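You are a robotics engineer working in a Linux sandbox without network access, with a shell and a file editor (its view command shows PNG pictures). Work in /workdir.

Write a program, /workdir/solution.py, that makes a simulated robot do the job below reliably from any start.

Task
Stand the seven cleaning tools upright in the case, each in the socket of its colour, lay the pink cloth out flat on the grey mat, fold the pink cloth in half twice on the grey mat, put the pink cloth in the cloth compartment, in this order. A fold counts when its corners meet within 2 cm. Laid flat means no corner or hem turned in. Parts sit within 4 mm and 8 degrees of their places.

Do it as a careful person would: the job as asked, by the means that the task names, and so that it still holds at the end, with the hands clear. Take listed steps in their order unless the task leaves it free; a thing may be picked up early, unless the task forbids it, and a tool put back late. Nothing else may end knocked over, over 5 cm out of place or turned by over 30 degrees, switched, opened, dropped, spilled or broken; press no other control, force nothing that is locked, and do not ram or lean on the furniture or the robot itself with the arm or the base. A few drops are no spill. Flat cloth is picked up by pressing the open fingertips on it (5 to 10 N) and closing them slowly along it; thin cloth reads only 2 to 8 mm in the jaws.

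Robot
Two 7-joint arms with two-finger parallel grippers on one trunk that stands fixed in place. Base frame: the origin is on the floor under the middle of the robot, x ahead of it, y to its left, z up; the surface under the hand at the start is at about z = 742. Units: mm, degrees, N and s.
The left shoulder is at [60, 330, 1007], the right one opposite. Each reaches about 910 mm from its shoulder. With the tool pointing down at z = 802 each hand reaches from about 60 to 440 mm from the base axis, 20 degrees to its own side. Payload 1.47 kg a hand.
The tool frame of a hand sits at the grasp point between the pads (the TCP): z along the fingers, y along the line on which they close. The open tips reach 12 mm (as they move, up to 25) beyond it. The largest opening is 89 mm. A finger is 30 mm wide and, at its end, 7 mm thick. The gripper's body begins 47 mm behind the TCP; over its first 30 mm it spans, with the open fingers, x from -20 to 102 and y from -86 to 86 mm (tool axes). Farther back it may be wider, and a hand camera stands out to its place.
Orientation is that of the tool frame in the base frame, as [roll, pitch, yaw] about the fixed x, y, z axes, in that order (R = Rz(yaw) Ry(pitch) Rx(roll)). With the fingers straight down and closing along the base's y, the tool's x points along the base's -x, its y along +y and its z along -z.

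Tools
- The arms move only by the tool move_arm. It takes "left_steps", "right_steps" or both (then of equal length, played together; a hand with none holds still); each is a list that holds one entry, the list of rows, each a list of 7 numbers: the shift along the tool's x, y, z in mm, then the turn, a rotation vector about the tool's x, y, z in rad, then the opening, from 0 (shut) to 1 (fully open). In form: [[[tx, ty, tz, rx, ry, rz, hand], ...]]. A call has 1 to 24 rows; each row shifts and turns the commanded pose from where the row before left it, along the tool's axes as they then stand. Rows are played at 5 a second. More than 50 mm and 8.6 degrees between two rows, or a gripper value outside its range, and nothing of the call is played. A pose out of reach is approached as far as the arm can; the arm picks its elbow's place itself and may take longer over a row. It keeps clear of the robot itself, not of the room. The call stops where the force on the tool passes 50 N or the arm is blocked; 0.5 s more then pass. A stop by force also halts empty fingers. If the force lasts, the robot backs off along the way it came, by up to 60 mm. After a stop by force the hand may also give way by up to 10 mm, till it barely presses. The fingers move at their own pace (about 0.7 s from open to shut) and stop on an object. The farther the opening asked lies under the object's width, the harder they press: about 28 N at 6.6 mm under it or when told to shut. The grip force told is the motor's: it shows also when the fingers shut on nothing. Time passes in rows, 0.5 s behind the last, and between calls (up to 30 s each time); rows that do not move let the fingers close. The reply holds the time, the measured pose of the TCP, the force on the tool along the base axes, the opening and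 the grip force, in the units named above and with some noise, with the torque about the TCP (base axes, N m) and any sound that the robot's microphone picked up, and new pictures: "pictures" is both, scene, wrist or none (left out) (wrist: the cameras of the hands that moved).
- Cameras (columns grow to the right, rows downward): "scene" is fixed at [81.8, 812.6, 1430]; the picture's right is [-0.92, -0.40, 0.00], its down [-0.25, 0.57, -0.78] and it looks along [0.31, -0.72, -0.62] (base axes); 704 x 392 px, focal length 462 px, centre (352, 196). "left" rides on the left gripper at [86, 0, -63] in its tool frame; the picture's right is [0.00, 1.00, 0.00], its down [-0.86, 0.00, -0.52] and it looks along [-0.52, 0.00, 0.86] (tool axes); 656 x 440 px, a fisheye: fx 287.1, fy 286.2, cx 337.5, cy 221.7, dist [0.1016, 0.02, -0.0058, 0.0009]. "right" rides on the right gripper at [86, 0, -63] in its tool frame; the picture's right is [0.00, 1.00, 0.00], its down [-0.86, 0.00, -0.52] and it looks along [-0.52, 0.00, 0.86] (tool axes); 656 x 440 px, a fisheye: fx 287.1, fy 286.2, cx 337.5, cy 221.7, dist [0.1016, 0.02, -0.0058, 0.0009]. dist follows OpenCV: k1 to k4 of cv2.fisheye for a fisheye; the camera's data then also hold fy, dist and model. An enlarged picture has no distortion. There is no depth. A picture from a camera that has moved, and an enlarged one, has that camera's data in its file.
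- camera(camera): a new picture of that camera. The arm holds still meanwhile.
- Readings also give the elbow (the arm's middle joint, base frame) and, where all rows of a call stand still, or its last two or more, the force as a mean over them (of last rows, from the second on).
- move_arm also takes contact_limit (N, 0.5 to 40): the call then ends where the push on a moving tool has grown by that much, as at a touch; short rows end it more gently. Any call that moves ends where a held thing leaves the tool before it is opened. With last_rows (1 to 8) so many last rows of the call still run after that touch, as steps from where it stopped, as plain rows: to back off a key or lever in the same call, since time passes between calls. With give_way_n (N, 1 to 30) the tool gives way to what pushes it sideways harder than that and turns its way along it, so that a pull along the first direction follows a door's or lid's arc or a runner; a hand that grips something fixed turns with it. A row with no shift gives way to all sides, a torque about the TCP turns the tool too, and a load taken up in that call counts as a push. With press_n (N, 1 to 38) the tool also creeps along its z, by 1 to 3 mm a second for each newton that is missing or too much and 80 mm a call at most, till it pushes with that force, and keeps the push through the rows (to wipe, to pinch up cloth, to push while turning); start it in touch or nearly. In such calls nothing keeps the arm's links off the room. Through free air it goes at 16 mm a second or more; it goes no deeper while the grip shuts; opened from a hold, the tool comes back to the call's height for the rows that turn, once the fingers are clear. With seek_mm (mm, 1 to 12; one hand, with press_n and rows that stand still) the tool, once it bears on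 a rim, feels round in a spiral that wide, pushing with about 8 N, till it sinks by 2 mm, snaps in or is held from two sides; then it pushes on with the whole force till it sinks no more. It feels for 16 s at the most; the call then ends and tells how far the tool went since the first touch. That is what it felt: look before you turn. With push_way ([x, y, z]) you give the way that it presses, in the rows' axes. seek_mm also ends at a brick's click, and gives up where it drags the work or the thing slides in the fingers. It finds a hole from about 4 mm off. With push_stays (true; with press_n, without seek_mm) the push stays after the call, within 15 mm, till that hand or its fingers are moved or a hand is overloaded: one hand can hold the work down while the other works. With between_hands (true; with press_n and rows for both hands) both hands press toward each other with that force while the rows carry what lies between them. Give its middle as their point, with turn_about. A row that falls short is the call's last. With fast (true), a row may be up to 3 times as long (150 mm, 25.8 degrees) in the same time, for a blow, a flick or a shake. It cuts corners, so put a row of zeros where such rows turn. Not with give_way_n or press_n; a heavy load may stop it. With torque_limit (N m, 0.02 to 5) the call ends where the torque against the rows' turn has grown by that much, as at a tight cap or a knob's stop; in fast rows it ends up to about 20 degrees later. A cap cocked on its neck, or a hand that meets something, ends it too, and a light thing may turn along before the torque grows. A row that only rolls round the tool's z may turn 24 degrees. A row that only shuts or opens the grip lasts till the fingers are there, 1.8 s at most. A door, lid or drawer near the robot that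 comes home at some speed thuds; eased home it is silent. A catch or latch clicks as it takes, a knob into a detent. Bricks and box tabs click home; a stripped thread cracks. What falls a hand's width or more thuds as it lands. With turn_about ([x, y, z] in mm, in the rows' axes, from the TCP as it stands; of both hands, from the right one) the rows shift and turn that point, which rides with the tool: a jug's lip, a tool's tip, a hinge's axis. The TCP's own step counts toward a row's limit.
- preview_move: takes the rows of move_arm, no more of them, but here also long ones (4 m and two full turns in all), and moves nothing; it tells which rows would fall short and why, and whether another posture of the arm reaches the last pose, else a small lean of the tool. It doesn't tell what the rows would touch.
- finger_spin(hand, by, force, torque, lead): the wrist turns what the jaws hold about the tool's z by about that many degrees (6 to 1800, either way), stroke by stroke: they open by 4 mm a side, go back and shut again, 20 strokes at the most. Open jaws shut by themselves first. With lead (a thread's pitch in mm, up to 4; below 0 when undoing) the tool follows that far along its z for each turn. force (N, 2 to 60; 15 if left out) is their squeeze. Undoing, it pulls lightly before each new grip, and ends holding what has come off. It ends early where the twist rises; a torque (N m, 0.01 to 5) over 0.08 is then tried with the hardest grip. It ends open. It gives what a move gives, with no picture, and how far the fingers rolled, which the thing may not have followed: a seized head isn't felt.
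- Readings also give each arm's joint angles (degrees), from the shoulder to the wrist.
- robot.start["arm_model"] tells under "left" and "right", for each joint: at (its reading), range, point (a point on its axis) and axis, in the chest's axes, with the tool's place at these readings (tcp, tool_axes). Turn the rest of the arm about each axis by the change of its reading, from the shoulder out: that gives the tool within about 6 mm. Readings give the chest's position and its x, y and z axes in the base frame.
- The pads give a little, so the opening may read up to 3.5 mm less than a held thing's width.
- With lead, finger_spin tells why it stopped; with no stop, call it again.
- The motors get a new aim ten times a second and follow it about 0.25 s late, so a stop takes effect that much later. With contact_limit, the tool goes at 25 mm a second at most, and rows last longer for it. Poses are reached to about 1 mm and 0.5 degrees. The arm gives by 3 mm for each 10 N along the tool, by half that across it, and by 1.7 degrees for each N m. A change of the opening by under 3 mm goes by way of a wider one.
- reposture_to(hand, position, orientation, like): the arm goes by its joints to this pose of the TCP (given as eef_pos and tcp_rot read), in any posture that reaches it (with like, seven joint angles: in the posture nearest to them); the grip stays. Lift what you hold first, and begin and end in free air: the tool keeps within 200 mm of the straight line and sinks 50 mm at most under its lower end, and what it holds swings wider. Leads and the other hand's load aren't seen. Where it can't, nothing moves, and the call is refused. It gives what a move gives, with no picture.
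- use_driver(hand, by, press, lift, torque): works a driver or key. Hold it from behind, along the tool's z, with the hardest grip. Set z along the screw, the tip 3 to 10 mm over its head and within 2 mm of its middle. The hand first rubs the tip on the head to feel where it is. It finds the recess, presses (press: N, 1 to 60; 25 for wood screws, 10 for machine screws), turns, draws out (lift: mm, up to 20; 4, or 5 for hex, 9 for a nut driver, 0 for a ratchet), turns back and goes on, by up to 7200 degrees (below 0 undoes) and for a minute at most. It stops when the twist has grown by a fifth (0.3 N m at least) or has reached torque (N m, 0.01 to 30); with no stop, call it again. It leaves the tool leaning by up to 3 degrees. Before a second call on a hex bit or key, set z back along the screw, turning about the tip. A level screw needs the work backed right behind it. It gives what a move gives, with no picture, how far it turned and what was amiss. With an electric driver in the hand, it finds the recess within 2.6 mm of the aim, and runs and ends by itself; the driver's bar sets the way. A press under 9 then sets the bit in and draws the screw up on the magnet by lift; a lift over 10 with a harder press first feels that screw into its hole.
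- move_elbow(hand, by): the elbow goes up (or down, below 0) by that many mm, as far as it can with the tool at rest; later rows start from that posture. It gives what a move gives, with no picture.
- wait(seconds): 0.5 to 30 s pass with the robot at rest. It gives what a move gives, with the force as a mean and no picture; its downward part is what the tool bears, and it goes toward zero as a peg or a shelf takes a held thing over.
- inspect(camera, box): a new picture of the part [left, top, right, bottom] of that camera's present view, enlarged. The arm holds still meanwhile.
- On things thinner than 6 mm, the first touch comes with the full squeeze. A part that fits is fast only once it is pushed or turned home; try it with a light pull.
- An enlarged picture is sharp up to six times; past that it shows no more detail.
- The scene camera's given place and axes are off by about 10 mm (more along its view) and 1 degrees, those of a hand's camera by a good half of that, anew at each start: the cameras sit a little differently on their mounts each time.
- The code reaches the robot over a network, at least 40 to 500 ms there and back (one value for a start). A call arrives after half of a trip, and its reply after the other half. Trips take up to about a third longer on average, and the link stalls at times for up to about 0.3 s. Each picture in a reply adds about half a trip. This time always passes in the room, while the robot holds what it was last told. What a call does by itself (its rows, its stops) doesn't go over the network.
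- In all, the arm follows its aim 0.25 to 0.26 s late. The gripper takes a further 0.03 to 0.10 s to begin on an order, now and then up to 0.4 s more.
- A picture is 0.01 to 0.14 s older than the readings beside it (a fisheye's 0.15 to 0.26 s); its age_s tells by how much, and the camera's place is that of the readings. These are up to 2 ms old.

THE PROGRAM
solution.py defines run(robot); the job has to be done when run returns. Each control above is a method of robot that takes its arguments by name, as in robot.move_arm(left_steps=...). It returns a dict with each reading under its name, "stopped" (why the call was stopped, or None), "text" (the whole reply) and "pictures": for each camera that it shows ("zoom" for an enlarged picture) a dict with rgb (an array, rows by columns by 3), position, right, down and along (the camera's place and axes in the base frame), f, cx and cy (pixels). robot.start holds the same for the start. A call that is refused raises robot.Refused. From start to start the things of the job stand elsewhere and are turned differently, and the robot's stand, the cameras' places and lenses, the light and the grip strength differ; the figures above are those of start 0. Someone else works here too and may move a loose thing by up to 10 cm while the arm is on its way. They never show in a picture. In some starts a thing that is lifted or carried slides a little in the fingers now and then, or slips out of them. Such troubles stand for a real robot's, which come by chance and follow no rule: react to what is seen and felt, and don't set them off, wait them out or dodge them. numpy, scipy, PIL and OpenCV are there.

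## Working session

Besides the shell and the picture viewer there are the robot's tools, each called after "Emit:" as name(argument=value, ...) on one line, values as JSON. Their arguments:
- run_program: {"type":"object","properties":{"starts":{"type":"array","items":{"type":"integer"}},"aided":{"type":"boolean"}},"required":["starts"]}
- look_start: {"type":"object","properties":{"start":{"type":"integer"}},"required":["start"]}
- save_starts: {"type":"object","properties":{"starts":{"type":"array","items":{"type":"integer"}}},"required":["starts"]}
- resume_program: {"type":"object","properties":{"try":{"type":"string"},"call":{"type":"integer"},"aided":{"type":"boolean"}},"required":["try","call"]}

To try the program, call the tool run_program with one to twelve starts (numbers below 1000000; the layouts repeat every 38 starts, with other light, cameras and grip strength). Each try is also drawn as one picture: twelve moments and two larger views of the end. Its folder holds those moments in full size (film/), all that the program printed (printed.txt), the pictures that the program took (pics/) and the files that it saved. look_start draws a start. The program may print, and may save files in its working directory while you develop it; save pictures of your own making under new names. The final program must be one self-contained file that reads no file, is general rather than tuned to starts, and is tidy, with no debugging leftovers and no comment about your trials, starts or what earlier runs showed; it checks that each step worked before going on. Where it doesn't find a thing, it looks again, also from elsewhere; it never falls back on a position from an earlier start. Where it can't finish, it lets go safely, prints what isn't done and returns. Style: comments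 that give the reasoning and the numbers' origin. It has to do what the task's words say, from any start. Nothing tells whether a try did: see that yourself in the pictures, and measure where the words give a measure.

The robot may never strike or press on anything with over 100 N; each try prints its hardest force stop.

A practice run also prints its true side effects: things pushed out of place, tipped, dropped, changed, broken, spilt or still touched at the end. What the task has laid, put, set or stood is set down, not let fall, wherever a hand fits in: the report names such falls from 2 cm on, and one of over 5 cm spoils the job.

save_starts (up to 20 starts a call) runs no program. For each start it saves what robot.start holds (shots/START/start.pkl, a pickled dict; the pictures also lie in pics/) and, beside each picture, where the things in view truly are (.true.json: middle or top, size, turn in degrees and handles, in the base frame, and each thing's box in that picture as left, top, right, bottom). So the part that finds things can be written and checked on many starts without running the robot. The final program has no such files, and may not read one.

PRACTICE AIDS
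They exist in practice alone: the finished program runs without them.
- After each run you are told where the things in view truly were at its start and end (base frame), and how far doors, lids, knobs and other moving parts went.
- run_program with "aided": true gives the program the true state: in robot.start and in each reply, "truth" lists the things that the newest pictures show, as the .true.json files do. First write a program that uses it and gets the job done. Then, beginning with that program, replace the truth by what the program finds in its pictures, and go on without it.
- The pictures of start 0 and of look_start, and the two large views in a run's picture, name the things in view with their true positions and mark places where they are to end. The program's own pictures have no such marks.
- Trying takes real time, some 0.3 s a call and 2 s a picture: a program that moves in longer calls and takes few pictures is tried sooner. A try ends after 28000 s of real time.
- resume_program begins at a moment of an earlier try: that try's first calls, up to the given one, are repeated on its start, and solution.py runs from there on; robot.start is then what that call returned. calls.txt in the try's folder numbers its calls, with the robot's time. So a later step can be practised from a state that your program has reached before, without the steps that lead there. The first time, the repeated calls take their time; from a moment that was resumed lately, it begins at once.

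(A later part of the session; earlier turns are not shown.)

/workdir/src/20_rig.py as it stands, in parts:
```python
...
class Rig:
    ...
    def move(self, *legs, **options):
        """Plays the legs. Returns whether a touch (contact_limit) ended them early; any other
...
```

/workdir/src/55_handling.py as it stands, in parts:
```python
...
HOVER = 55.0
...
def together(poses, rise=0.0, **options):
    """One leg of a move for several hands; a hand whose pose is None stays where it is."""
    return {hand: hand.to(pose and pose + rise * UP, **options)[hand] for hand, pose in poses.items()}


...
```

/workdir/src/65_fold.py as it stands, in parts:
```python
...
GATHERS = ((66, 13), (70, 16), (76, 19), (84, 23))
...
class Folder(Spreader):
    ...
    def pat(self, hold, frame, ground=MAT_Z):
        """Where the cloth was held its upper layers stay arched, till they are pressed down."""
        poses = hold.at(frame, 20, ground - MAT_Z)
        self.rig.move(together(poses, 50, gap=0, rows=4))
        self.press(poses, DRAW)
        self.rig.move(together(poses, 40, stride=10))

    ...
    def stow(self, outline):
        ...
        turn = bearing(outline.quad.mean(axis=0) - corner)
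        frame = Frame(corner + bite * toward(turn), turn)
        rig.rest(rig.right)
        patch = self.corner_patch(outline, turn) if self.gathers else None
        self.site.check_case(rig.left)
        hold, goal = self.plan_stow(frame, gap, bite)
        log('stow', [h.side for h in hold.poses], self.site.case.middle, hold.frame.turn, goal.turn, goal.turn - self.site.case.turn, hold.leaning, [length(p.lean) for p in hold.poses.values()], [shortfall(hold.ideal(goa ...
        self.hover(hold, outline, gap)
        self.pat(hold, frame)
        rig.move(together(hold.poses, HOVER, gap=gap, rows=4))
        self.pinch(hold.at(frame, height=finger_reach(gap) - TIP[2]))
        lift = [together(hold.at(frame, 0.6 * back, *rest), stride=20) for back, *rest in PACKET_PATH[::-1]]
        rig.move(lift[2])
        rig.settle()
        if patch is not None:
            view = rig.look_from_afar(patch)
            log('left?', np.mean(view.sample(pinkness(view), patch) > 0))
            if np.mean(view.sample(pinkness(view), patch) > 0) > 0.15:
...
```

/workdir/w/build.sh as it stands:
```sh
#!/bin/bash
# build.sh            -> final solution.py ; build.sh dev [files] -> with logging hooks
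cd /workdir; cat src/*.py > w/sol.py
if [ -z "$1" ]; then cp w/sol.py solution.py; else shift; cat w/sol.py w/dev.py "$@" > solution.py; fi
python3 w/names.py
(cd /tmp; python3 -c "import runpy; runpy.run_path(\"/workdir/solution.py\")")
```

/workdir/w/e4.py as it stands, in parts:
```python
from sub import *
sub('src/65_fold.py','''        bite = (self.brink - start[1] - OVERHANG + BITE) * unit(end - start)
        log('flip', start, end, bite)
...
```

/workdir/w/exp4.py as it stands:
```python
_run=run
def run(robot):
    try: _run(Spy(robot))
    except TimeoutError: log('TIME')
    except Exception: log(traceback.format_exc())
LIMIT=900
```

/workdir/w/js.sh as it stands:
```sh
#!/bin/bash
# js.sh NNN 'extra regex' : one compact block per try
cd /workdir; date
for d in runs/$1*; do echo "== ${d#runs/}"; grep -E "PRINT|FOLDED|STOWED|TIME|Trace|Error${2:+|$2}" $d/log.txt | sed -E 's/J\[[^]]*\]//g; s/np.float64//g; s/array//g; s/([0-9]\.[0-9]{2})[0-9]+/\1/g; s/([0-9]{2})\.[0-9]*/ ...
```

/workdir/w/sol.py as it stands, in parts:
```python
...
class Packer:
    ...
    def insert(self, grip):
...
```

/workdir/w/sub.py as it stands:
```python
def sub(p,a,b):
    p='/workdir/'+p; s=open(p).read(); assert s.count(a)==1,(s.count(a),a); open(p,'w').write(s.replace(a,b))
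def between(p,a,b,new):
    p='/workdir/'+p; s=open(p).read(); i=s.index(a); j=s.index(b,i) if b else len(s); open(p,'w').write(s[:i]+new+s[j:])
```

```bash
cd /workdir; grep -hvE "\]   " runs/096*/log.txt | cut -c1-170; python3 w/mont.py 4 450 runs/096*/b0*.png runs/096*/k0*.png runs/096*/o0*.png
```

```text
[10 615s] outline area 0.23 open 0.24 top 771.0 truth [[351, -92, 753], [349, -92, 743], [351, -92, 745], [353, -93, 748]]
[10 615s] folded? 2 [130.1 136.3 124.6 141.9] [2.8 2.  0.4 0.3]
[15 622s] stow [1] [567.  184.4] -50.46 61.32 45.0 1 [np.float64(0.0)] [np.float64(9.0), np.float64(0.0), np.float64(0.0), np.float64(0.0), np.float64(0.0), np.float64(0.
[25 636s] PATTED max 10 [[-159, 63, 11], [-161, 63, 1], [-159, 64, 2], [-157, 62, 6]] top 29.0
[31 653s] pinched l 1.9 corner [ 0.1  0.8 -5.9]
[35 656s] TEST [[-14, -1, 89], [0, 0, -7], [8, -1, -13], [32, -8, -38]]
[35 656s] left? 0.93
[38 660s] PRINT a corner of the cloth stayed on the mat
[46 671s] outline area 0.23 open 0.23 top 772.0 truth [[357, -97, 772], [350, -90, 743], [348, -96, 751], [354, -93, 761]]
[46 671s] folded? 2 [131.  139.3 126.1 132.9] [3.7 3.6 4.3 0.5]
[51 679s] stow [1] [567.1 184.5] -48.58 61.32 45.0 1 [np.float64(0.0)] [np.float64(9.0), np.float64(2.9999999999999996), np.float64(0.0), np.float64(0.0), np.float64(0.0)
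[61 692s] PATTED max 22 [[-156, 62, 17], [-161, 65, 1], [-162, 46, 2], [-157, 65, 12]] top 29.0
[67 710s] pinched l 3.5 corner [-8.6  0.2  8.7]
[71 712s] TEST [[-9, 0, 9], [-3, 1, -23], [-2, -1, -26], [-2, -2, -33]]
[71 712s] left? 0.0
[75 717s] hang max 42 [[93, 4, 322], [82, -2, 281], [91, 2, 313], [91, 4, 315]] top 328.0
[95 756s] outline area 0.2 open 0.22 top 772.0 truth [[576, 127, 759], [568, 129, 747], [595, 125, 749], [577, 124, 755]]
[95 756s] stowed? [119.3 120.3 128.7 127.8] [6.7 2.3 4.4 7.8] -16.85
[95 756s] STOWED True ([5, 13, 14, 19, 21, 27], [17.0, 5.0, 7.0, 13.0]) [[-63.0, -58.0], [-70.0, -53.0], [-45.0, -65.0], [-62.0, -61.0]]
```

View /workdir/w/a.png

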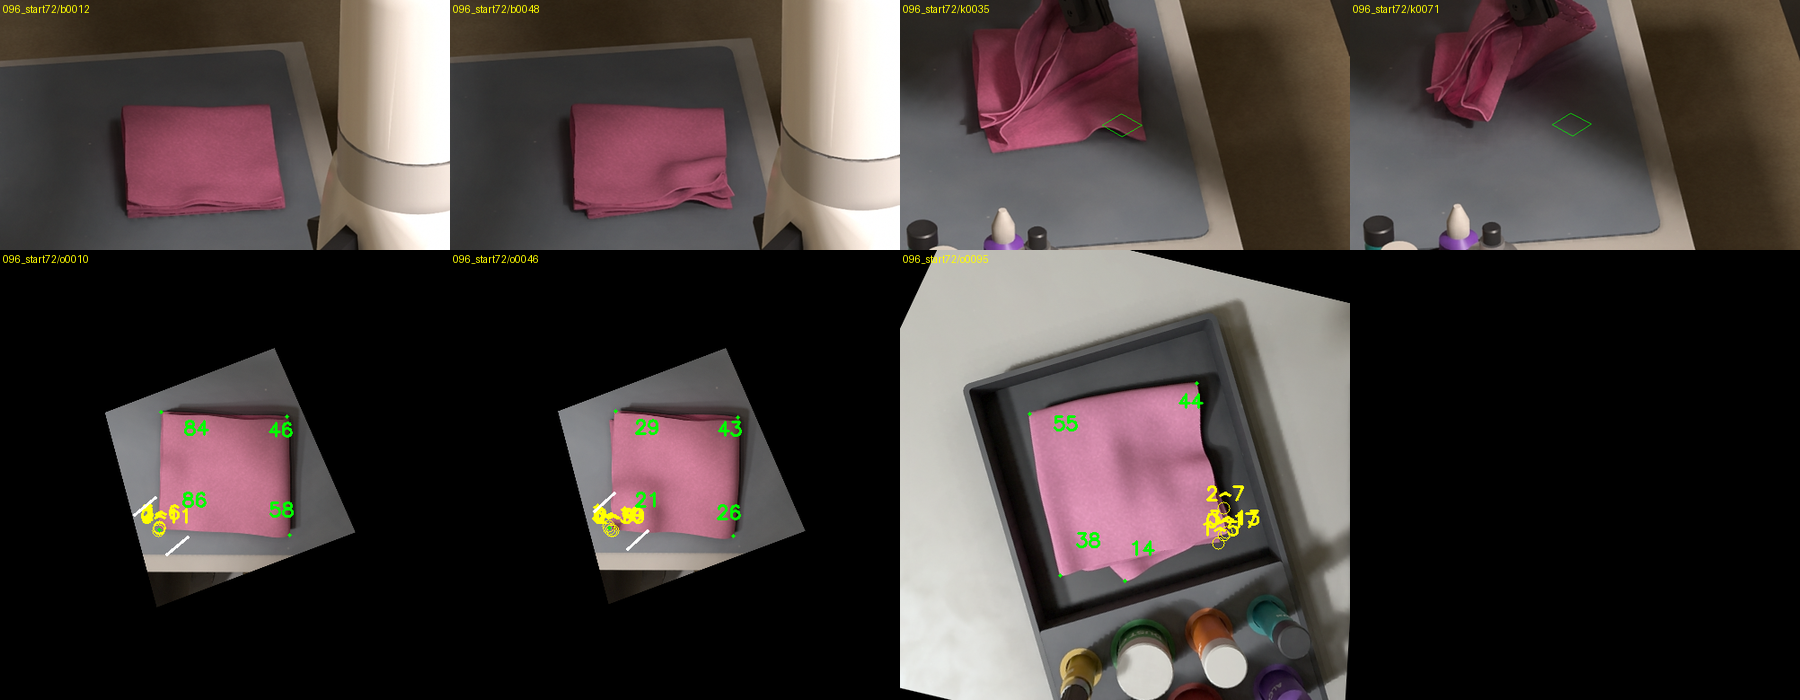

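```bash
cd /workdir && python3 - <<'E'
import sys; sys.path.insert(0,'w')
from sub import sub
sub('src/65_fold.py','''        self.pat(hold, frame)
        rig.move(together(hold.poses, HOVER''','''        if (gap, bite) == GATHERS[0]:       # once it is gathered, a pat would topple its tips
            self.pat(hold, frame)
        rig.move(together(hold.poses, HOVER''')
E
sed -i 's/^LIMIT=900/LIMIT=1000/' w/exp4.py; w/build.sh dev w/hooks.py w/exp4.py
```

```text
(no output)
```

Emit:
run_program(starts=[154,156,158,161,164,170,172,175,180,184,186,206], aided=true)

```text
start 154: the program ran to its end; ended at 947 s after 438 calls; force stops 0; side effects: none; picture: runs/097_start154/film.png
truly, at the start (base frame, mm): black kit case middle [669.0, 285.0, 755.0], turned 95.0 degrees; blue screen spray middle [388.0, 422.0, 788.0], turned 140.0 degrees; red air duster middle [393.0, 68.0, 792.0], turned -86.0 degrees; purple dropper bottle middle [438.0, 152.0, 779.0], turned 37.0 degrees; yellow keyboard brush middle [469.0, 254.0, 783.0], turned -109.0 degrees; green gel pot middle [459.0, 370.0, 768.0], turned 162.0 degrees; orange swab tube middle [512.0, 222.0, 782.0], turned 167.0 degrees; teal lens pen middle [386.0, 183.0, 778.0], turned 171.0 degrees; pink cloth middle [533.0, -196.0, 762.0], its own corners [[459.0, -138.0, 757.0], [520.0, -186.0, 743.0], [504.0, -253.0, 762.0], [578.0, -103.0, 743.0]], 29% lying open; grey mat top [510.0, -155.0, 742.0], turned -90.0 degrees; cloth compartment top [664.0, 339.0, 746.0], turned 95.0 degrees
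truly, at the end (base frame, mm): black kit case middle [669.0, 285.0, 755.0], turned 95.0 degrees; blue screen spray middle [618.0, 156.0, 794.0], turned 85.0 degrees; red air duster middle [681.0, 163.0, 798.0], turned -21.0 degrees; purple dropper bottle middle [743.0, 168.0, 785.0], turned 42.0 degrees; yellow keyboard brush middle [607.0, 208.0, 789.0], turned -96.0 degrees; green gel pot middle [653.0, 213.0, 774.0], turned 145.0 degrees; orange swab tube middle [701.0, 219.0, 788.0], turned 170.0 degrees; teal lens pen middle [744.0, 223.0, 784.0], turned 152.0 degrees; pink cloth middle [671.0, 341.0, 752.0], its own corners [[736.0, 289.0, 755.0], [736.0, 284.0, 748.0], [732.0, 280.0, 748.0], [733.0, 285.0, 754.0]], 23% lying open; grey mat top [510.0, -155.0, 742.0], turned -90.0 degrees; cloth compartment top [664.0, 339.0, 746.0], turned 95.0 degrees; teal t-shirt middle [339.0, 836.0, 784.0], its own corners (two of the hem, then the upper outer ends) [[245.0, 828.0, 744.0], [349.0, 855.0, 742.0], [258.0, 708.0, 752.0], [270.0, 896.0, 741.0]], the middle of its top edge [449.0, 804.0, 744.0], 12% lying open

start 156: the program ran to its end; ended at 743 s after 434 calls; force stops 0; side effects: none; picture: runs/097_start156/film.png
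truly, at the start (base frame, mm): black kit case middle [718.0, 301.0, 755.0], turned 44.0 degrees; blue screen spray middle [492.0, 195.0, 788.0], turned 156.0 degrees; red air duster middle [598.0, 531.0, 792.0], turned 18.0 degrees; purple dropper bottle middle [480.0, 323.0, 779.0], turned -3.0 degrees; yellow keyboard brush middle [434.0, 333.0, 783.0], turned -75.0 degrees; green gel pot middle [496.0, 499.0, 768.0], turned 178.0 degrees; orange swab tube middle [497.0, 370.0, 782.0], turned 173.0 degrees; teal lens pen middle [446.0, 446.0, 778.0], turned 94.0 degrees; pink cloth middle [662.0, -2.0, 762.0], its own corners [[577.0, 43.0, 750.0], [634.0, -9.0, 743.0], [624.0, -56.0, 754.0], [714.0, 89.0, 743.0]], 24% lying open; grey mat top [610.0, -55.0, 742.0], turned -90.0 degrees; cloth compartment top [757.0, 339.0, 746.0], turned 44.0 degrees
truly, at the end (base frame, mm): black kit case middle [718.0, 301.0, 755.0], turned 44.0 degrees; blue screen spray middle [587.0, 262.0, 794.0], turned -173.0 degrees; red air duster middle [630.0, 218.0, 798.0], turned -28.0 degrees; purple dropper bottle middle [673.0, 172.0, 785.0], turned -35.0 degrees; yellow keyboard brush middle [620.0, 304.0, 789.0], turned -121.0 degrees; green gel pot middle [652.0, 269.0, 774.0], turned 130.0 degrees; orange swab tube middle [685.0, 235.0, 788.0], turned 137.0 degrees; teal lens pen middle [717.0, 204.0, 784.0], turned 62.0 degrees; pink cloth middle [755.0, 340.0, 752.0], its own corners [[762.0, 428.0, 757.0], [766.0, 426.0, 756.0], [762.0, 426.0, 761.0], [767.0, 431.0, 747.0]], 24% lying open; grey mat top [610.0, -55.0, 742.0], turned -90.0 degrees; cloth compartment top [757.0, 339.0, 746.0], turned 44.0 degrees
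truly, parts that move: light switch rocker turns from -7 (shut) to 7 (open) degrees: 7 at the start, 7 to 7 on the way, 7 at the end

start 158: the program ran to its end; ended at 802 s after 493 calls; force stops 0; side effects: none; picture: runs/097_start158/film.png
truly, at the start (base frame, mm): black kit case middle [642.0, 361.0, 755.0], turned -20.0 degrees; blue screen spray middle [555.0, 175.0, 788.0], turned -56.0 degrees; red air duster middle [409.0, 535.0, 792.0], turned -123.0 degrees; purple dropper bottle middle [426.0, 171.0, 779.0], turned 4.0 degrees; yellow keyboard brush middle [403.0, 286.0, 783.0], turned -91.0 degrees; green gel pot middle [480.0, 541.0, 768.0], turned 90.0 degrees; orange swab tube middle [367.0, 194.0, 782.0], turned 66.0 degrees; teal lens pen middle [360.0, 439.0, 778.0], turned -130.0 degrees; pink cloth middle [530.0, -26.0, 762.0], its own corners [[474.0, 36.0, 759.0], [523.0, -14.0, 743.0], [469.0, -57.0, 746.0], [604.0, 40.0, 743.0]], 24% lying open; grey mat top [510.0, -55.0, 742.0], turned -90.0 degrees; cloth compartment top [693.0, 342.0, 746.0], turned -20.0 degrees
truly, at the end (base frame, mm): black kit case middle [642.0, 361.0, 755.0], turned -20.0 degrees; blue screen spray middle [550.0, 462.0, 794.0], turned -23.0 degrees; red air duster middle [528.0, 402.0, 798.0], turned -61.0 degrees; purple dropper bottle middle [506.0, 346.0, 785.0], turned 31.0 degrees; yellow keyboard brush middle [602.0, 450.0, 789.0], turned -15.0 degrees; green gel pot middle [586.0, 406.0, 774.0], turned 98.0 degrees; orange swab tube middle [568.0, 360.0, 788.0], turned 143.0 degrees; teal lens pen middle [553.0, 320.0, 784.0], turned -151.0 degrees; pink cloth middle [700.0, 345.0, 753.0], its own corners [[738.0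, 268.0, 762.0], [741.0, 259.0, 747.0], [745.0, 263.0, 748.0], [736.0, 265.0, 751.0]], 24% lying open; grey mat top [510.0, -55.0, 742.0], turned -90.0 degrees; cloth compartment top [693.0, 342.0, 746.0], turned -20.0 degrees
truly, parts that move: light switch rocker turns from -7 (shut) to 7 (open) degrees: 7 at the start, 7 to 7 on the way, 7 at the end

start 161: the program ran to its end; ended at 1005 s after 542 calls; force stops 0; side effects: none; picture: runs/097_start161/film.png
truly, at the start (base frame, mm): black kit case middle [580.0, 220.0, 755.0], turned -74.0 degrees; blue screen spray middle [399.0, 236.0, 788.0], turned -19.0 degrees; red air duster middle [460.0, 444.0, 792.0], turned 116.0 degrees; purple dropper bottle middle [333.0, 117.0, 779.0], turned -136.0 degrees; yellow keyboard brush middle [421.0, 291.0, 783.0], turned -114.0 degrees; green gel pot middle [369.0, 367.0, 768.0], turned 124.0 degrees; orange swab tube middle [402.0, 175.0, 782.0], turned 165.0 degrees; teal lens pen middle [400.0, 84.0, 778.0], turned 121.0 degrees; pink cloth middle [501.0, -100.0, 762.0], its own corners [[445.0, -28.0, 758.0], [492.0, -92.0, 743.0], [451.0, -143.0, 754.0], [560.0, -18.0, 743.0]], 26% lying open; grey mat top [510.0, -155.0, 742.0], turned -90.0 degrees; cloth compartment top [595.0, 167.0, 746.0], turned -74.0 degrees
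truly, at the end (base frame, mm): black kit case middle [578.0, 218.0, 755.0], turned -73.0 degrees; blue screen spray middle [602.0, 353.0, 794.0], turned -15.0 degrees; red air duster middle [544.0, 334.0, 798.0], turned 137.0 degrees; purple dropper bottle middle [485.0, 317.0, 785.0], turned -97.0 degrees; yellow keyboard brush middle [625.0, 304.0, 789.0], turned -137.0 degrees; green gel pot middle [580.0, 292.0, 774.0], turned 114.0 degrees; orange swab tube middle [534.0, 277.0, 788.0], turned -168.0 degrees; teal lens pen middle [492.0, 265.0, 784.0], turned 126.0 degrees; pink cloth middle [615.0, -167.0, 751.0], its own corners [[596.0, -296.0, 745.0], [573.0, -68.0, 743.0], [574.0, -33.0, 748.0], [571.0, -288.0, 757.0]], 30% lying open; grey mat top [510.0, -155.0, 742.0], turned -90.0 degrees; cloth compartment top [593.0, 165.0, 746.0], turned -73.0 degrees; teal t-shirt middle [338.0, 836.0, 784.0], its own corners (two of the hem, then the upper outer ends) [[245.0, 828.0, 744.0], [349.0, 855.0, 742.0], [258.0, 708.0, 752.0], [270.0, 896.0, 741.0]], the middle of its top edge [449.0, 804.0, 744.0], 12% lying open; light switch rocker middle [836.0, -330.0, 1143.0], turned to 7.0 degrees (shut -7.0, open 7.0)
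truly, parts that move: light switch rocker turns from -7 (shut) to 7 (open) degrees: 7 at the start, 7 to 7 on the way, 7 at the end

start 164: the program ran to its end; ended at 1007 s after 502 calls; force stops 0; side effects: none; picture: runs/097_start164/film.png
truly, at the start (base frame, mm): black kit case middle [613.0, 196.0, 755.0], turned -111.0 degrees; blue screen spray middle [375.0, 185.0, 788.0], turned 136.0 degrees; red air duster middle [474.0, 436.0, 792.0], turned 46.0 degrees; purple dropper bottle middle [412.0, 122.0, 779.0], turned 77.0 degrees; yellow keyboard brush middle [348.0, 250.0, 783.0], turned -53.0 degrees; green gel pot middle [412.0, 442.0, 768.0], turned -175.0 degrees; orange swab tube middle [420.0, -24.0, 784.0], turned -53.0 degrees; teal lens pen middle [365.0, 383.0, 778.0], turned 110.0 degrees; pink cloth middle [520.0, -104.0, 764.0], its own corners [[450.0, -54.0, 755.0], [507.0, -97.0, 743.0], [481.0, -142.0, 759.0], [559.0, -21.0, 743.0]], 23% lying open; grey mat top [510.0, -155.0, 742.0], turned -90.0 degrees; cloth compartment top [594.0, 144.0, 746.0], turned -111.0 degrees
truly, at the end (base frame, mm): black kit case middle [613.0, 196.0, 755.0], turned -111.0 degrees; blue screen spray middle [715.0, 287.0, 794.0], turned -161.0 degrees; red air duster middle [657.0, 309.0, 798.0], turned 30.0 degrees; purple dropper bottle middle [600.0, 332.0, 785.0], turned 109.0 degrees; yellow keyboard brush middle [703.0, 235.0, 789.0], turned -46.0 degrees; green gel pot middle [659.0, 252.0, 774.0], turned 153.0 degrees; orange swab tube middle [613.0, 268.0, 788.0], turned -15.0 degrees; teal lens pen middle [574.0, 284.0, 784.0], turned 117.0 degrees; pink cloth middle [437.0, -142.0, 747.0], its own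 corners [[327.0, -277.0, 744.0], [565.0, -280.0, 751.0], [566.0, -5.0, 743.0], [333.0, -8.0, 743.0]], 84% lying open; grey mat top [510.0, -155.0, 742.0], turned -90.0 degrees; cloth compartment top [594.0, 144.0, 746.0], turned -111.0 degrees

start 170: the program ran to its end; ended at 1242 s after 631 calls; force stops 0; side effects: none; picture: runs/097_start170/film.png
truly, at the start (base frame, mm): black kit case middle [525.0, 218.0, 755.0], turned 71.0 degrees; blue screen spray middle [293.0, 159.0, 788.0], turned -6.0 degrees; red air duster middle [344.0, 415.0, 792.0], turned 170.0 degrees; purple dropper bottle middle [294.0, 208.0, 779.0], turned 97.0 degrees; yellow keyboard brush middle [309.0, 326.0, 783.0], turned -118.0 degrees; green gel pot middle [270.0, 461.0, 768.0], turned -163.0 degrees; orange swab tube middle [327.0, 72.0, 782.0], turned -122.0 degrees; teal lens pen middle [406.0, 438.0, 778.0], turned -164.0 degrees; pink cloth middle [442.0, -214.0, 762.0], its own corners [[364.0, -175.0, 756.0], [420.0, -201.0, 743.0], [410.0, -270.0, 766.0], [460.0, -118.0, 743.0]], 26% lying open; grey mat top [410.0, -155.0, 742.0], turned -90.0 degrees; cloth compartment top [544.0, 270.0, 746.0], turned 71.0 degrees; light switch rocker middle [736.0, -330.0, 1143.0], turned to 7.0 degrees (shut -7.0, open 7.0)
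truly, at the end (base frame, mm): black kit case middle [527.0, 213.0, 755.0], turned 69.0 degrees; blue screen spray middle [426.0, 122.0, 794.0], turned -35.0 degrees; red air duster middle [485.0, 99.0, 798.0], turned 154.0 degrees; purple dropper bottle middle [543.0, 76.0, 785.0], turned 42.0 degrees; yellow keyboard brush middle [439.0, 172.0, 789.0], turned 157.0 degrees; green gel pot middle [482.0, 157.0, 774.0], turned -134.0 degrees; orange swab tube middle [527.0, 139.0, 788.0], turned -100.0 degrees; teal lens pen middle [569.0, 124.0, 784.0], turned -169.0 degrees; pink cloth middle [542.0, 262.0, 751.0], its own corners [[591.0, 182.0, 753.0], [588.0, 187.0, 755.0], [586.0, 190.0, 759.0], [593.0, 186.0, 747.0]], 24% lying open; grey mat top [410.0, -155.0, 742.0], turned -90.0 degrees; cloth compartment top [547.0, 264.0, 746.0], turned 69.0 degrees; light switch rocker middle [736.0, -330.0, 1143.0], turned to 7.0 degrees (shut -7.0, open 7.0); teal t-shirt middle [238.0, 836.0, 784.0], its own corners (two of the hem, then the upper outer ends) [[145.0, 828.0, 744.0], [249.0, 855.0, 742.0], [158.0, 708.0, 752.0], [170.0, 896.0, 741.0]], the middle of its top edge [349.0, 804.0, 744.0], 12% lying open
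truly, parts that move: light switch rocker turns from -7 (shut) to 7 (open) degrees: 7 at the start, 7 to 7 on the way, 7 at the end

start 172: the program ran to its end; ended at 940 s after 487 calls; force stops 0; side effects: none; picture: runs/097_start172/film.png
truly, at the start (base frame, mm): black kit case middle [595.0, 301.0, 755.0], turned -83.0 degrees; blue screen spray middle [421.0, 372.0, 788.0], turned 165.0 degrees; red air duster middle [411.0, 81.0, 792.0], turned 168.0 degrees; purple dropper bottle middle [338.0, 266.0, 779.0], turned -152.0 degrees; yellow keyboard brush middle [366.0, 358.0, 783.0], turned -117.0 degrees; green gel pot middle [330.0, 411.0, 768.0], turned -79.0 degrees; orange swab tube middle [399.0, 422.0, 782.0], turned -84.0 degrees; teal lens pen middle [401.0, 143.0, 778.0], turned -138.0 degrees; pink cloth middle [499.0, -134.0, 761.0], its own corners [[475.0, -40.0, 752.0], [491.0, -126.0, 743.0], [444.0, -161.0, 743.0], [577.0, -92.0, 744.0]], 24% lying open; grey mat top [510.0, -155.0, 742.0], turned -90.0 degrees; cloth compartment top [602.0, 247.0, 746.0], turned -83.0 degrees
truly, at the end (base frame, mm): black kit case middle [595.0, 301.0, 755.0], turned -83.0 degrees; blue screen spray middle [643.0, 429.0, 794.0], turned 160.0 degrees; red air duster middle [582.0, 421.0, 798.0], turned -125.0 degrees; purple dropper bottle middle [520.0, 415.0, 785.0], turned -129.0 degrees; yellow keyboard brush middle [656.0, 378.0, 789.0], turned -118.0 degrees; green gel pot middle [610.0, 373.0, 774.0], turned -35.0 degrees; orange swab tube middle [562.0, 366.0, 788.0], turned -96.0 degrees; teal lens pen middle [519.0, 362.0, 784.0], turned -65.0 degrees; pink cloth middle [593.0, 237.0, 753.0], its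 own corners [[652.0, 307.0, 749.0], [649.0, 310.0, 754.0], [662.0, 298.0, 748.0], [646.0, 303.0, 753.0]], 26% lying open; grey mat top [510.0, -155.0, 742.0], turned -90.0 degrees; cloth compartment top [602.0, 247.0, 746.0], turned -83.0 degrees; teal t-shirt middle [338.0, 836.0, 784.0], its own corners (two of the hem, then the upper outer ends) [[245.0, 828.0, 744.0], [349.0, 855.0, 742.0], [258.0, 708.0, 752.0], [270.0, 896.0, 741.0]], the middle of its top edge [449.0, 804.0, 744.0], 12% lying open

start 175: the program ran to its end; ended at 802 s after 437 calls; force stops 0; side effects: none; picture: runs/097_start175/film.png
truly, at the start (base frame, mm): black kit case middle [567.0, 224.0, 755.0], turned -90.0 degrees; blue screen spray middle [357.0, 141.0, 788.0], turned -120.0 degrees; red air duster middle [545.0, 463.0, 792.0], turned -51.0 degrees; purple dropper bottle middle [376.0, -103.0, 781.0], turned -155.0 degrees; yellow keyboard brush middle [342.0, 218.0, 783.0], turned -89.0 degrees; green gel pot middle [378.0, 394.0, 768.0], turned 89.0 degrees; orange swab tube middle [359.0, 77.0, 782.0], turned 168.0 degrees; teal lens pen middle [428.0, 157.0, 778.0], turned 179.0 degrees; pink cloth middle [540.0, -142.0, 762.0], its own corners [[475.0, -80.0, 759.0], [529.0, -133.0, 745.0], [491.0, -191.0, 750.0], [600.0, -62.0, 743.0]], 25% lying open; grey mat top [510.0, -155.0, 742.0], turned -90.0 degrees; cloth compartment top [567.0, 169.0, 746.0], turned -90.0 degrees
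truly, at the end (base frame, mm): black kit case middle [566.0, 228.0, 755.0], turned -88.0 degrees; blue screen spray middle [624.0, 351.0, 794.0], turned -128.0 degrees; red air duster middle [561.0, 350.0, 798.0], turned -44.0 degrees; purple dropper bottle middle [500.0, 348.0, 785.0], turned -98.0 degrees; yellow keyboard brush middle [633.0, 299.0, 789.0], turned -69.0 degrees; green gel pot middle [587.0, 298.0, 774.0], turned 75.0 degrees; orange swab tube middle [537.0, 297.0, 788.0], turned -157.0 degrees; teal lens pen middle [495.0, 295.0, 784.0], turned -119.0 degrees; pink cloth middle [571.0, 174.0, 755.0], its own corners [[622.0, 243.0, 750.0], [630.0, 242.0, 747.0], [626.0, 242.0, 749.0], [614.0, 244.0, 747.0]], 23% lying open; grey mat top [510.0, -155.0, 742.0], turned -90.0 degrees; cloth compartment top [568.0, 173.0, 746.0], turned -88.0 degrees; teal t-shirt middle [338.0, 836.0, 784.0], its own corners (two of the hem, then the upper outer ends) [[245.0, 828.0, 744.0], [349.0, 855.0, 742.0], [258.0, 708.0, 752.0], [270.0, 896.0, 741.0]], the middle of its top edge [449.0, 804.0, 744.0], 12% lying open
truly, parts that move: light switch rocker turns from -7 (shut) to 7 (open) degrees: 7 at the start, 7 to 7 on the way, 7 at the end

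start 180: the program ran to its end; ended at 1081 s after 553 calls; force stops 0; side effects: none; picture: runs/097_start180/film.png
truly, at the start (base frame, mm): black kit case middle [621.0, 272.0, 755.0], turned -159.0 degrees; blue screen spray middle [345.0, 397.0, 788.0], turned 80.0 degrees; red air duster middle [407.0, 449.0, 792.0], turned -47.0 degrees; purple dropper bottle middle [439.0, 65.0, 779.0], turned 32.0 degrees; yellow keyboard brush middle [358.0, 289.0, 783.0], turned -112.0 degrees; green gel pot middle [380.0, 124.0, 768.0], turned 158.0 degrees; orange swab tube middle [351.0, 195.0, 782.0], turned 45.0 degrees; teal lens pen middle [370.0, 23.0, 780.0], turned -13.0 degrees; pink cloth middle [544.0, -97.0, 760.0], its own corners [[465.0, -57.0, 758.0], [525.0, -83.0, 743.0], [510.0, -144.0, 780.0], [592.0, 6.0, 743.0]], 30% lying open; grey mat top [510.0, -155.0, 742.0], turned -90.0 degrees; cloth compartment top [569.0, 252.0, 746.0], turned -159.0 degrees; light switch rocker middle [836.0, -330.0, 1143.0], turned to 7.0 degrees (shut -7.0, open 7.0)
truly, at the end (base frame, mm): black kit case middle [613.0, 267.0, 755.0], turned -161.0 degrees; blue screen spray middle [748.0, 248.0, 794.0], turned 61.0 degrees; red air duster middle [728.0, 307.0, 798.0], turned -111.0 degrees; purple dropper bottle middle [708.0, 366.0, 785.0], turned 70.0 degrees; yellow keyboard brush middle [700.0, 224.0, 789.0], turned -167.0 degrees; green gel pot middle [687.0, 268.0, 774.0], turned -175.0 degrees; orange swab tube middle [669.0, 314.0, 788.0], turned 11.0 degrees; teal lens pen middle [656.0, 354.0, 784.0], turned 35.0 degrees; pink cloth middle [559.0, 242.0, 752.0], its own corners [[598.0, 326.0, 750.0], [596.0, 327.0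, 751.0], [603.0, 323.0, 750.0], [602.0, 321.0, 751.0]], 25% lying open; grey mat top [510.0, -155.0, 742.0], turned -90.0 degrees; cloth compartment top [561.0, 248.0, 746.0], turned -161.0 degrees; teal t-shirt middle [339.0, 836.0, 784.0], its own corners (two of the hem, then the upper outer ends) [[245.0, 828.0, 744.0], [349.0, 855.0, 742.0], [258.0, 708.0, 752.0], [270.0, 896.0, 741.0]], the middle of its top edge [449.0, 804.0, 744.0], 12% lying open
truly, parts that move: light switch rocker turns from -7 (shut) to 7 (open) degrees: 7 at the start, 7 to 7 on the way, 7 at the end

start 184: the program ran to its end; ended at 934 s after 601 calls; force stops 1, the hardest at 50 N; side effects: none; picture: runs/097_start184/film.png
truly, at the start (base frame, mm): black kit case middle [593.0, 320.0, 755.0], turned 94.0 degrees; blue screen spray middle [417.0, 249.0, 788.0], turned -13.0 degrees; red air duster middle [521.0, 534.0, 792.0], turned -153.0 degrees; purple dropper bottle middle [399.0, 51.0, 781.0], turned -137.0 degrees; yellow keyboard brush middle [446.0, 326.0, 783.0], turned -111.0 degrees; green gel pot middle [425.0, 502.0, 768.0], turned 69.0 degrees; orange swab tube middle [491.0, 167.0, 752.0], turned -178.0 degrees; teal lens pen middle [454.0, 555.0, 778.0], turned -127.0 degrees; pink cloth middle [577.0, -49.0, 762.0], its own corners [[543.0, 37.0, 751.0], [571.0, -41.0, 743.0], [524.0, -82.0, 752.0], [648.0, 21.0, 743.0]], 27% lying open; cloth compartment top [589.0, 375.0, 746.0], turned 94.0 degrees; light switch rocker middle [886.0, -230.0, 1143.0], turned to 7.0 degrees (shut -7.0, open 7.0)
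truly, at the end (base frame, mm): black kit case middle [593.0, 320.0, 755.0], turned 94.0 degrees; blue screen spray middle [539.0, 194.0, 794.0], turned -37.0 degrees; red air duster middle [602.0, 198.0, 798.0], turned -149.0 degrees; purple dropper bottle middle [663.0, 202.0, 785.0], turned -109.0 degrees; yellow keyboard brush middle [530.0, 246.0, 789.0], turned -113.0 degrees; green gel pot middle [576.0, 251.0, 774.0], turned 13.0 degrees; orange swab tube middle [624.0, 254.0, 788.0], turned 136.0 degrees; teal lens pen middle [666.0, 255.0, 784.0], turned 154.0 degrees; pink cloth middle [585.0, 370.0, 751.0], its own corners [[659.0, 324.0, 759.0], [662.0, 316.0, 747.0], [658.0, 315.0, 751.0], [658.0, 320.0, 756.0]], 24% lying open; grey mat top [560.0, -55.0, 742.0], turned -90.0 degrees; cloth compartment top [589.0, 375.0, 746.0], turned 94.0 degrees
truly, parts that move: light switch rocker turns from -7 (shut) to 7 (open) degrees: 7 at the start, 7 to 7 on the way, 7 at the end

start 186: the program ran to its end; ended at 1029 s after 563 calls; force stops 0; side effects: kit cloth is still touched; picture: runs/097_start186/film.png
truly, at the start (base frame, mm): black kit case middle [567.0, 186.0, 755.0], turned 16.0 degrees; blue screen spray middle [555.0, 417.0, 788.0], turned -69.0 degrees; red air duster middle [351.0, 394.0, 792.0], turned -154.0 degrees; purple dropper bottle middle [362.0, 148.0, 779.0], turned -159.0 degrees; yellow keyboard brush middle [411.0, 353.0, 783.0], turned -110.0 degrees; green gel pot middle [448.0, 433.0, 768.0], turned 152.0 degrees; orange swab tube middle [311.0, 117.0, 782.0], turned -117.0 degrees; teal lens pen middle [321.0, 239.0, 778.0], turned 50.0 degrees; pink cloth middle [526.0, -103.0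, 762.0], its own corners [[477.0, -30.0, 753.0], [516.0, -92.0, 743.0], [469.0, -133.0, 754.0], [602.0, -35.0, 743.0]], 26% lying open; grey mat top [510.0, -155.0, 742.0], turned -90.0 degrees; cloth compartment top [619.0, 201.0, 746.0], turned 16.0 degrees; light switch rocker middle [836.0, -330.0, 1143.0], turned to 7.0 degrees (shut -7.0, open 7.0)
truly, at the end (base frame, mm): black kit case middle [567.0, 186.0, 755.0], turned 16.0 degrees; blue screen spray middle [432.0, 211.0, 794.0], turned -100.0 degrees; red air duster middle [450.0, 151.0, 798.0], turned 148.0 degrees; purple dropper bottle middle [467.0, 93.0, 785.0], turned -171.0 degrees; yellow keyboard brush middle [482.0, 232.0, 789.0], turned 179.0 degrees; green gel pot middle [495.0, 189.0, 774.0], turned 117.0 degrees; orange swab tube middle [508.0, 142.0, 788.0], turned -135.0 degrees; teal lens pen middle [520.0, 100.0, 784.0], turned 43.0 degrees; pink cloth middle [628.0, -173.0, 756.0], its own corners [[602.0, -17.0, 746.0], [670.0, -264.0, 761.0], [588.0, -298.0, 743.0], [557.0, -180.0, 751.0]], 28% lying open; grey mat top [510.0, -155.0, 742.0], turned -90.0 degrees; cloth compartment top [619.0, 201.0, 746.0], turned 16.0 degrees
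truly, parts that move: light switch rocker turns from -7 (shut) to 7 (open) degrees: 7 at the start, 7 to 7 on the way, 7 at the end

start 206: the program ran to its end; ended at 1073 s after 553 calls; force stops 0; side effects: none; picture: runs/097_start206/film.png
truly, at the start (base frame, mm): black kit case middle [709.0, 109.0, 755.0], turned 101.0 degrees; blue screen spray middle [519.0, -80.0, 790.0], turned -90.0 degrees; red air duster middle [511.0, 335.0, 792.0], turned -143.0 degrees; purple dropper bottle middle [547.0, 26.0, 779.0], turned -122.0 degrees; yellow keyboard brush middle [517.0, 82.0, 783.0], turned -77.0 degrees; green gel pot middle [645.0, 350.0, 768.0], turned -175.0 degrees; orange swab tube middle [558.0, 207.0, 782.0], turned 16.0 degrees; teal lens pen middle [494.0, 1.0, 778.0], turned 67.0 degrees; pink cloth middle [659.0, -293.0, 764.0], its own corners [[574.0, -268.0, 754.0], [629.0, -322.0, 743.0], [652.0, -365.0, 750.0], [685.0, -213.0, 743.0]], 23% lying open; grey mat top [660.0, -255.0, 742.0], turned -90.0 degrees; cloth compartment top [699.0, 163.0, 746.0], turned 101.0 degrees
truly, at the end (base frame, mm): black kit case middle [709.0, 109.0, 755.0], turned 101.0 degrees; blue screen spray middle [671.0, -22.0, 794.0], turned -44.0 degrees; red air duster middle [732.0, -11.0, 798.0], turned -150.0 degrees; purple dropper bottle middle [791.0, 1.0, 785.0], turned -170.0 degrees; yellow keyboard brush middle [654.0, 28.0, 789.0], turned -35.0 degrees; green gel pot middle [698.0, 36.0, 774.0], turned 159.0 degrees; orange swab tube middle [747.0, 47.0, 788.0], turned 29.0 degrees; teal lens pen middle [789.0, 52.0, 784.0], turned 83.0 degrees; pink cloth middle [657.0, -242.0, 749.0], its own corners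 [[713.0, -416.0, 749.0], [558.0, -282.0, 743.0], [619.0, -86.0, 743.0], [558.0, -216.0, 767.0]], 44% lying open; grey mat top [660.0, -255.0, 742.0], turned -90.0 degrees; cloth compartment top [699.0, 163.0, 746.0], turned 101.0 degrees; teal t-shirt middle [488.0, 736.0, 784.0], its own corners (two of the hem, then the upper outer ends) [[395.0, 728.0, 744.0], [499.0, 755.0, 742.0], [408.0, 608.0, 752.0], [420.0, 796.0, 741.0]], the middle of its top edge [599.0, 704.0, 744.0], 12% lying open; light switch rocker middle [986.0, -430.0, 1143.0], turned to 7.0 degrees (shut -7.0, open 7.0)
truly, parts that move: light switch rocker turns from -7 (shut) to 7 (open) degrees: 7 at the start, 7 to 7 on the way, 7 at the end
```

```bash
cd /workdir; python3 w/fe.py 097 | cut -c1-200; python3 w/se2.py 097; W=90 w/js.sh 097 '\] (ear|anchor|stowed|HOOKFAIL|TEST|left\?)' | sed -E 's/(FOLDED max [0-9]+).*/\1/' | awk '/^==/{printf "\n%s ",$0; next}{printf "%s ",$0}'
```

```text
097_154 [11,11] g3.1 g2.9 o4 o5 F1:5 [0,-2,2][4,1,3] s[124,128,275,279] m7 F2:9 [[0,-2,2],[6,-1,7],[3,-2,9]] s[127,128,138,142] m2
097_156 [12,12] g3.2 g3.2 o11 o12 F1:12 [-1,-1,5][6,5,10] s[125,127,277,277] m4 F2:6 [[5,2,2],[-1,0,4],[1,2,6]] s[123,130,138,140] m2
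097_158 [12,12] g3.1 g3.3 o5 o7 F1:8 [-2,-2,1][2,3,8] s[123,128,270,280] m5 F2:12 [[-1,1,2],[10,4,4],[7,5,9]] s[126,132,139,142] m5
097_161 [11,11] g3.1 g7.3 o9 o10 F1:10 [-4,-5,0][5,5,8] s[125,139,274,274] m9 F2:14 [[4,5,0],[-4,1,7],[-6,4,10]] s[136,141,141,142] m6
097_170 [11,11] g2.6 g2.6 o31 o32 F1:32 [-29,-14,2][-5,6,9] s[134,153,274,278] m8
097_170 [12,12] g3.3 g3.4 o6 o6 F1:5 [-3,-2,4][-2,-1,2] s[124,126,275,279] m2 F2:7 [[-1,0,4],[1,4,5],[1,-2,7]] s[125,128,139,143] m2
097_172 [12,12] g10.7 g3.1 o22 o22 F1:22 [-14,-15,8][-5,7,5] s[125,144,278,283] m11 F2:24 [[-4,-13,8],[-14,-16,10],[1,3,10]] s[137,138,140,147] m12
097_175 [12,12] g3.1 g4.0 o12 o12 F1:12 [-10,-7,0][4,12,2] s[125,126,279,279] m9 F2:12 [[8,9,0],[3,7,1],[2,-2,2]] s[125,133,137,144] m4
097_180 [12,12] g4.1 g4.5 o5 o6 F1:9 [2,-4,2][0,-6,7] s[125,126,276,278] m7 F2:17 [[3,16,0],[8,14,6],[7,8,12]] s[127,128,139,154] m4
097_180 [11,11] g4.5 g2.8 o7 o6 F1:6 [-4,5,0][-5,2,1] s[121,139,272,280] m4 F2:11 [[-2,-4,0],[4,6,1],[8,1,3]] s[137,139,140,140] m7
097_184 [12,12] g3.1 g3.4 o8 o9 F1:9 [1,1,1][4,4,8] s[125,125,272,279] m6 F2:6 [[1,2,1],[5,2,3],[2,4,4]] s[125,128,139,142] m2
097_186 [11,11] g3.2 g10.5 o18 o18 F1:18 [-6,-10,0][-12,9,11] s[126,143,275,275] m8 F2:18 [[6,10,0],[-9,0,1],[6,10,3]] s[135,136,138,145] m11
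097_154 0.0 3.7 P  9 (-10,  0, 1) ( -9, -2, 3) ( -6,  4, 8) ( -7,  1,10) |H 25 [ -5. -17. -22.] |S 12 (  0,  6, 0) (  3,  1, 6) (  3, -4, 7)
097_156 0.0 6.1 P  6 ( -9,  0, 2) ( -7,  5, 4) ( -9, -1, 6) (-10,  2, 8) |H 30 [-17. -25. -30.] |S 15 (  5, -1, 9) (  3, -5,10) (  5, -5,14)
097_158 0.0 3.3 P 12 ( -9, -3, 1) (-10, -4, 3) ( -5,  7, 5) ( -8,  5,10) |H 26 [ -8. -14. -25.] |S 17 (  2, -5, 1) (  8,  2, 4) (  9, -1,15)
097_158 0.0 3.1 P 29 (-16,  8, 1) (-13, -4, 9) ( -9,  0,17) ( -9,  2,29) |H 26 [ -8. -14. -25.] |S 17 (  2, -5, 1) (  8,  2, 4) (  9, -1,15)
097_161 0.0 4.7 P 14 ( -4,  2, 1) ( -4,  9, 1) ( -7,  0, 8) (-11,  1,11) |H240 [-204. -211. -235.] |S 54 ( -7, 38, 0) (-12, 45, 3) (-10, 50,19)
097_170 0.0 5.6 P  7 (-10, -1, 1) (-11, -2, 5) (-12,  3, 6) ( -8, -1, 8) |H 32 [-14. -18. -32.] |S 14 ( -3,  3, 6) (  3,  4, 8) (  7,  5,12)
097_172 0.0 2.2 P 24 ( -2, 11, 1) (  5, -1, 9) (  0,-11,11) ( -4, 13,11) |H 17 [-14.   1.  -7.] |S 18 (  7, -2, 4) ( -1, -4, 5) (  1, 13,-1)
097_175 0.0 5.9 P 12 ( -8, -7, 1) (-10,  5, 1) (-11,  0, 2) ( -5, -7, 3) |H 24 [-18. -22. -17.] |S 16 (  3, -3, 2) (  5, -7, 3) (  9,-13, 0)
097_180 0.0 3.6 P 11 ( -6,  0, 1) ( -5, -4, 1) ( -8,  7, 2) ( -1,  7, 4) |H 11 [-4.  7.  6.] |S  8 (  0, -2, 1) (  1,  6, 0) (  3,  6, 1)
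097_184 0.0 5.6 P  6 ( -6, -5, 1) ( -7, -3, 2) ( -4,  0, 4) ( -8, -1, 5) |H 21 [  1.  -6. -20.] |S 14 (  2,  3, 4) (  6,  0, 9) (  8, -4,12)
/workdir/runs/097_start186 TypeError("'NoneType' object is not subscriptable")
/workdir/runs/097_start186 TypeError("'NoneType' object is not subscriptable")
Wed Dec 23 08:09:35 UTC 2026 
== 097_start154 [232] anchor R 1 [540 -129] [350] FOLDED max 5 [367] FOLDED max 9 [396] TEST [[-6,0,-7],[-3,0,-12],[4,1,-23],[5,0,-28]] [396] L? 0.0 [421] stowed? [114 129 123 125] [6.3 2.1 4.5 3.2] -20 [421] STOWED True ([5,5,6,7,8,12],[13,6,6,12]) [[-57,-66],[-62,-66],[-65,-61],[-60,-63]] [438] The kit is packed. 
== 097_start156 [230] anchor L 1 [674 65] [349] FOLDED max 12 [365] FOLDED max 6 [394] TEST [[2,-3,6],[0,-1,-11],[1,1,-21],[-4,1,-25]] [394] L? 0.0 [417] stowed? [134 114 125 124] [3.3 3.6 0.8 1.8] -15 [417] STOWED True ([4,4,6,10,11,15],[15,14,19,5]) [[63,61],[64,57],[61,60],[68,60]] [434] The kit is packed. 
== 097_start158 [60] Setback: the green gel pot is no longer where it was [255] anchor R 1 [561 31] [375] FOLDED max 8 [393] FOLDED max 12 [422] TEST [[-12,-5,90],[-5,1,-2],[2,0,-9],[2,-1,-17]] [422] L? 0.95 [425] Setback: a corner of the cloth stayed on the mat [452] TEST [[-5,-1,-15],[-7,0,-24],[-2,0,-31],[-2,0,-42]] [452] L? 0.0 [476] stowed? [121 126 120 134] [9.4 0.2 2 3.2] -16 [476] STOWED True ([5,8,9,11,16,17],[20,5,6,9]) [[67,-51],[73,-58],[75,-53],[66,-54]] [493] The kit is packed. 
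== 097_start161 [233] anchor R 1 [520 -39] [351] FOLDED max 10 [368] FOLDED max 14 [418] stowed? [135 163 132 138] [3.3 11 22 4.9] -1.11 [418] STOWED False ([8,16,22,38,46,54],[24,5,5,8]) [[-62,51],[-90,8],[-68,41],[-67,49]] [456] anchor L -1 [344 -65] [475] Setback: the cloth is not where it was laid [501] anchor R 1 [381 -138] [542] TIME 
== 097_start164 [233] anchor R 1 [522 -48] [305] anchor R 1 [510 -67] [502] TIME 
== 097_start170 [80] Setback: the blue screen spray has been moved [166] Setback: the red air duster has been moved [188] Setback: the red air duster has been moved [302] anchor R -1 [499 -143] [420] FOLDED max 32 [440] anchor R 1 [312 -144] [542] FOLDED max 5 [561] FOLDED max 7 [590] TEST [[0,2,0],[-3,1,-15],[-4,-2,-19],[-4,2,-32]] [590] L? 0.0 [614] stowed? [118 131 119 134] [8.2 1.8 3.1 0.5] -11 [614] STOWED True ([5,6,7,9,11,14],[11,13,17,5]) [[-62,-70],[-59,-65],[-57,-62],[-58,-70]] [631] The kit is packed. 
== 097_start172 [229] anchor R -1 [581 -138] [299] anchor L -1 [502 -95] [400] FOLDED max 22 [419] FOLDED max 24 [448] TEST [[4,-1,-5],[6,1,-5],[5,0,-14],[11,1,-21]] [448] L? 0.0 [470] stowed? [133 127 138 132] [4.6 0.4 9.5 6] -10 [470] STOWED True ([6,7,8,13,17,18],[7,12,6,11]) [[-55,58],[-58,56],[-45,67],[-51,52]] [487] The kit is packed. 
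== 097_start175 [232] anchor R 1 [557 -77] [351] FOLDED max 12 [368] FOLDED max 12 [397] TEST [[4,5,6],[-4,0,-11],[4,1,-11],[-8,2,-15]] [397] L? 0.0 [420] stowed? [135 114 129 126] [5.6 9 1.1 4.5] -15 [420] STOWED True ([4,4,8,8,12,16],[8,5,7,5]) [[-69,54],[-67,62],[-67,58],[-70,46]] [437] The kit is packed. 
== 097_start180 [233] anchor R 1 [556 -22] [335] FOLDED max 9 [352] FOLDED max 17 [369] anchor R 1 [344 -120] [469] FOLDED max 6 [485] FOLDED max 11 [514] TEST [[-2,-1,-7],[2,-1,-9],[-4,0,-14],[-1,1,-18]] [514] L? 0.0 [536] stowed? [129 130 128 134] [6.9 0.2 2.2 1.9] -14 [536] STOWED True ([2,2,5,6,8,8],[8,9,8,9]) [[-61,-60],[-60,-61],[-65,-55],[-64,-54]] [553] The kit is packed. 
== 097_start184 [217] Setback: stopped in row 21 (L hand): the force on the tool passed its limit at 50 N  [397] anchor R 1 [606 3.8] [515] FOLDED max 9 [531] FOLDED max 6 [560] TEST [[-3,0,-1],[-5,-2,-2],[-3,1,-9],[-6,2,-22]] [560] L? 0.0 [584] stowed? [116 129 120 132] [4.3 1.2 2.3 2] -14 [584] STOWED True ([5,5,7,10,12,14],[17,5,9,14]) [[-56,-64],[-64,-67],[-65,-63],[-60,-63]] [601] The kit is packed. 
== 097_start186 [231] anchor R 1 [557 -44] [351] FOLDED max 18 [371] FOLDED max 18 [400] TEST [[-9,2,87],[5,0,-4],[3,0,-6],[-1,0,-21]] [400] L? 0.88 [403] Setback: a corner of the cloth stayed on the mat [430] TEST [[-18,-3,89],[-3,1,-4],[-12,-2,-26],[-11,-2,-28]] [430] L? 0.93 [433] Setback: a corner of the cloth stayed on the mat [454] anchor L -1 [413 -217] [472] Setback: the cloth hangs bunched up [498] anchor R 1 [485 -102] [554] anchor R 1 [567 -198] [563] TIME 
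== 097_start206 [236] anchor R 1 [672 -221] [310] anchor R 1 [574 -382] [334] Setback: stopped in row 4 (L hand): the held thing L the tool; the commanded pose is [361] anchor R 1 [719 -257] [395] Setback: the second hand found no place on the cloth [421] anchor R 1 [636 -184] [492] anchor R 1 [647 -135] [553] TIME 
```

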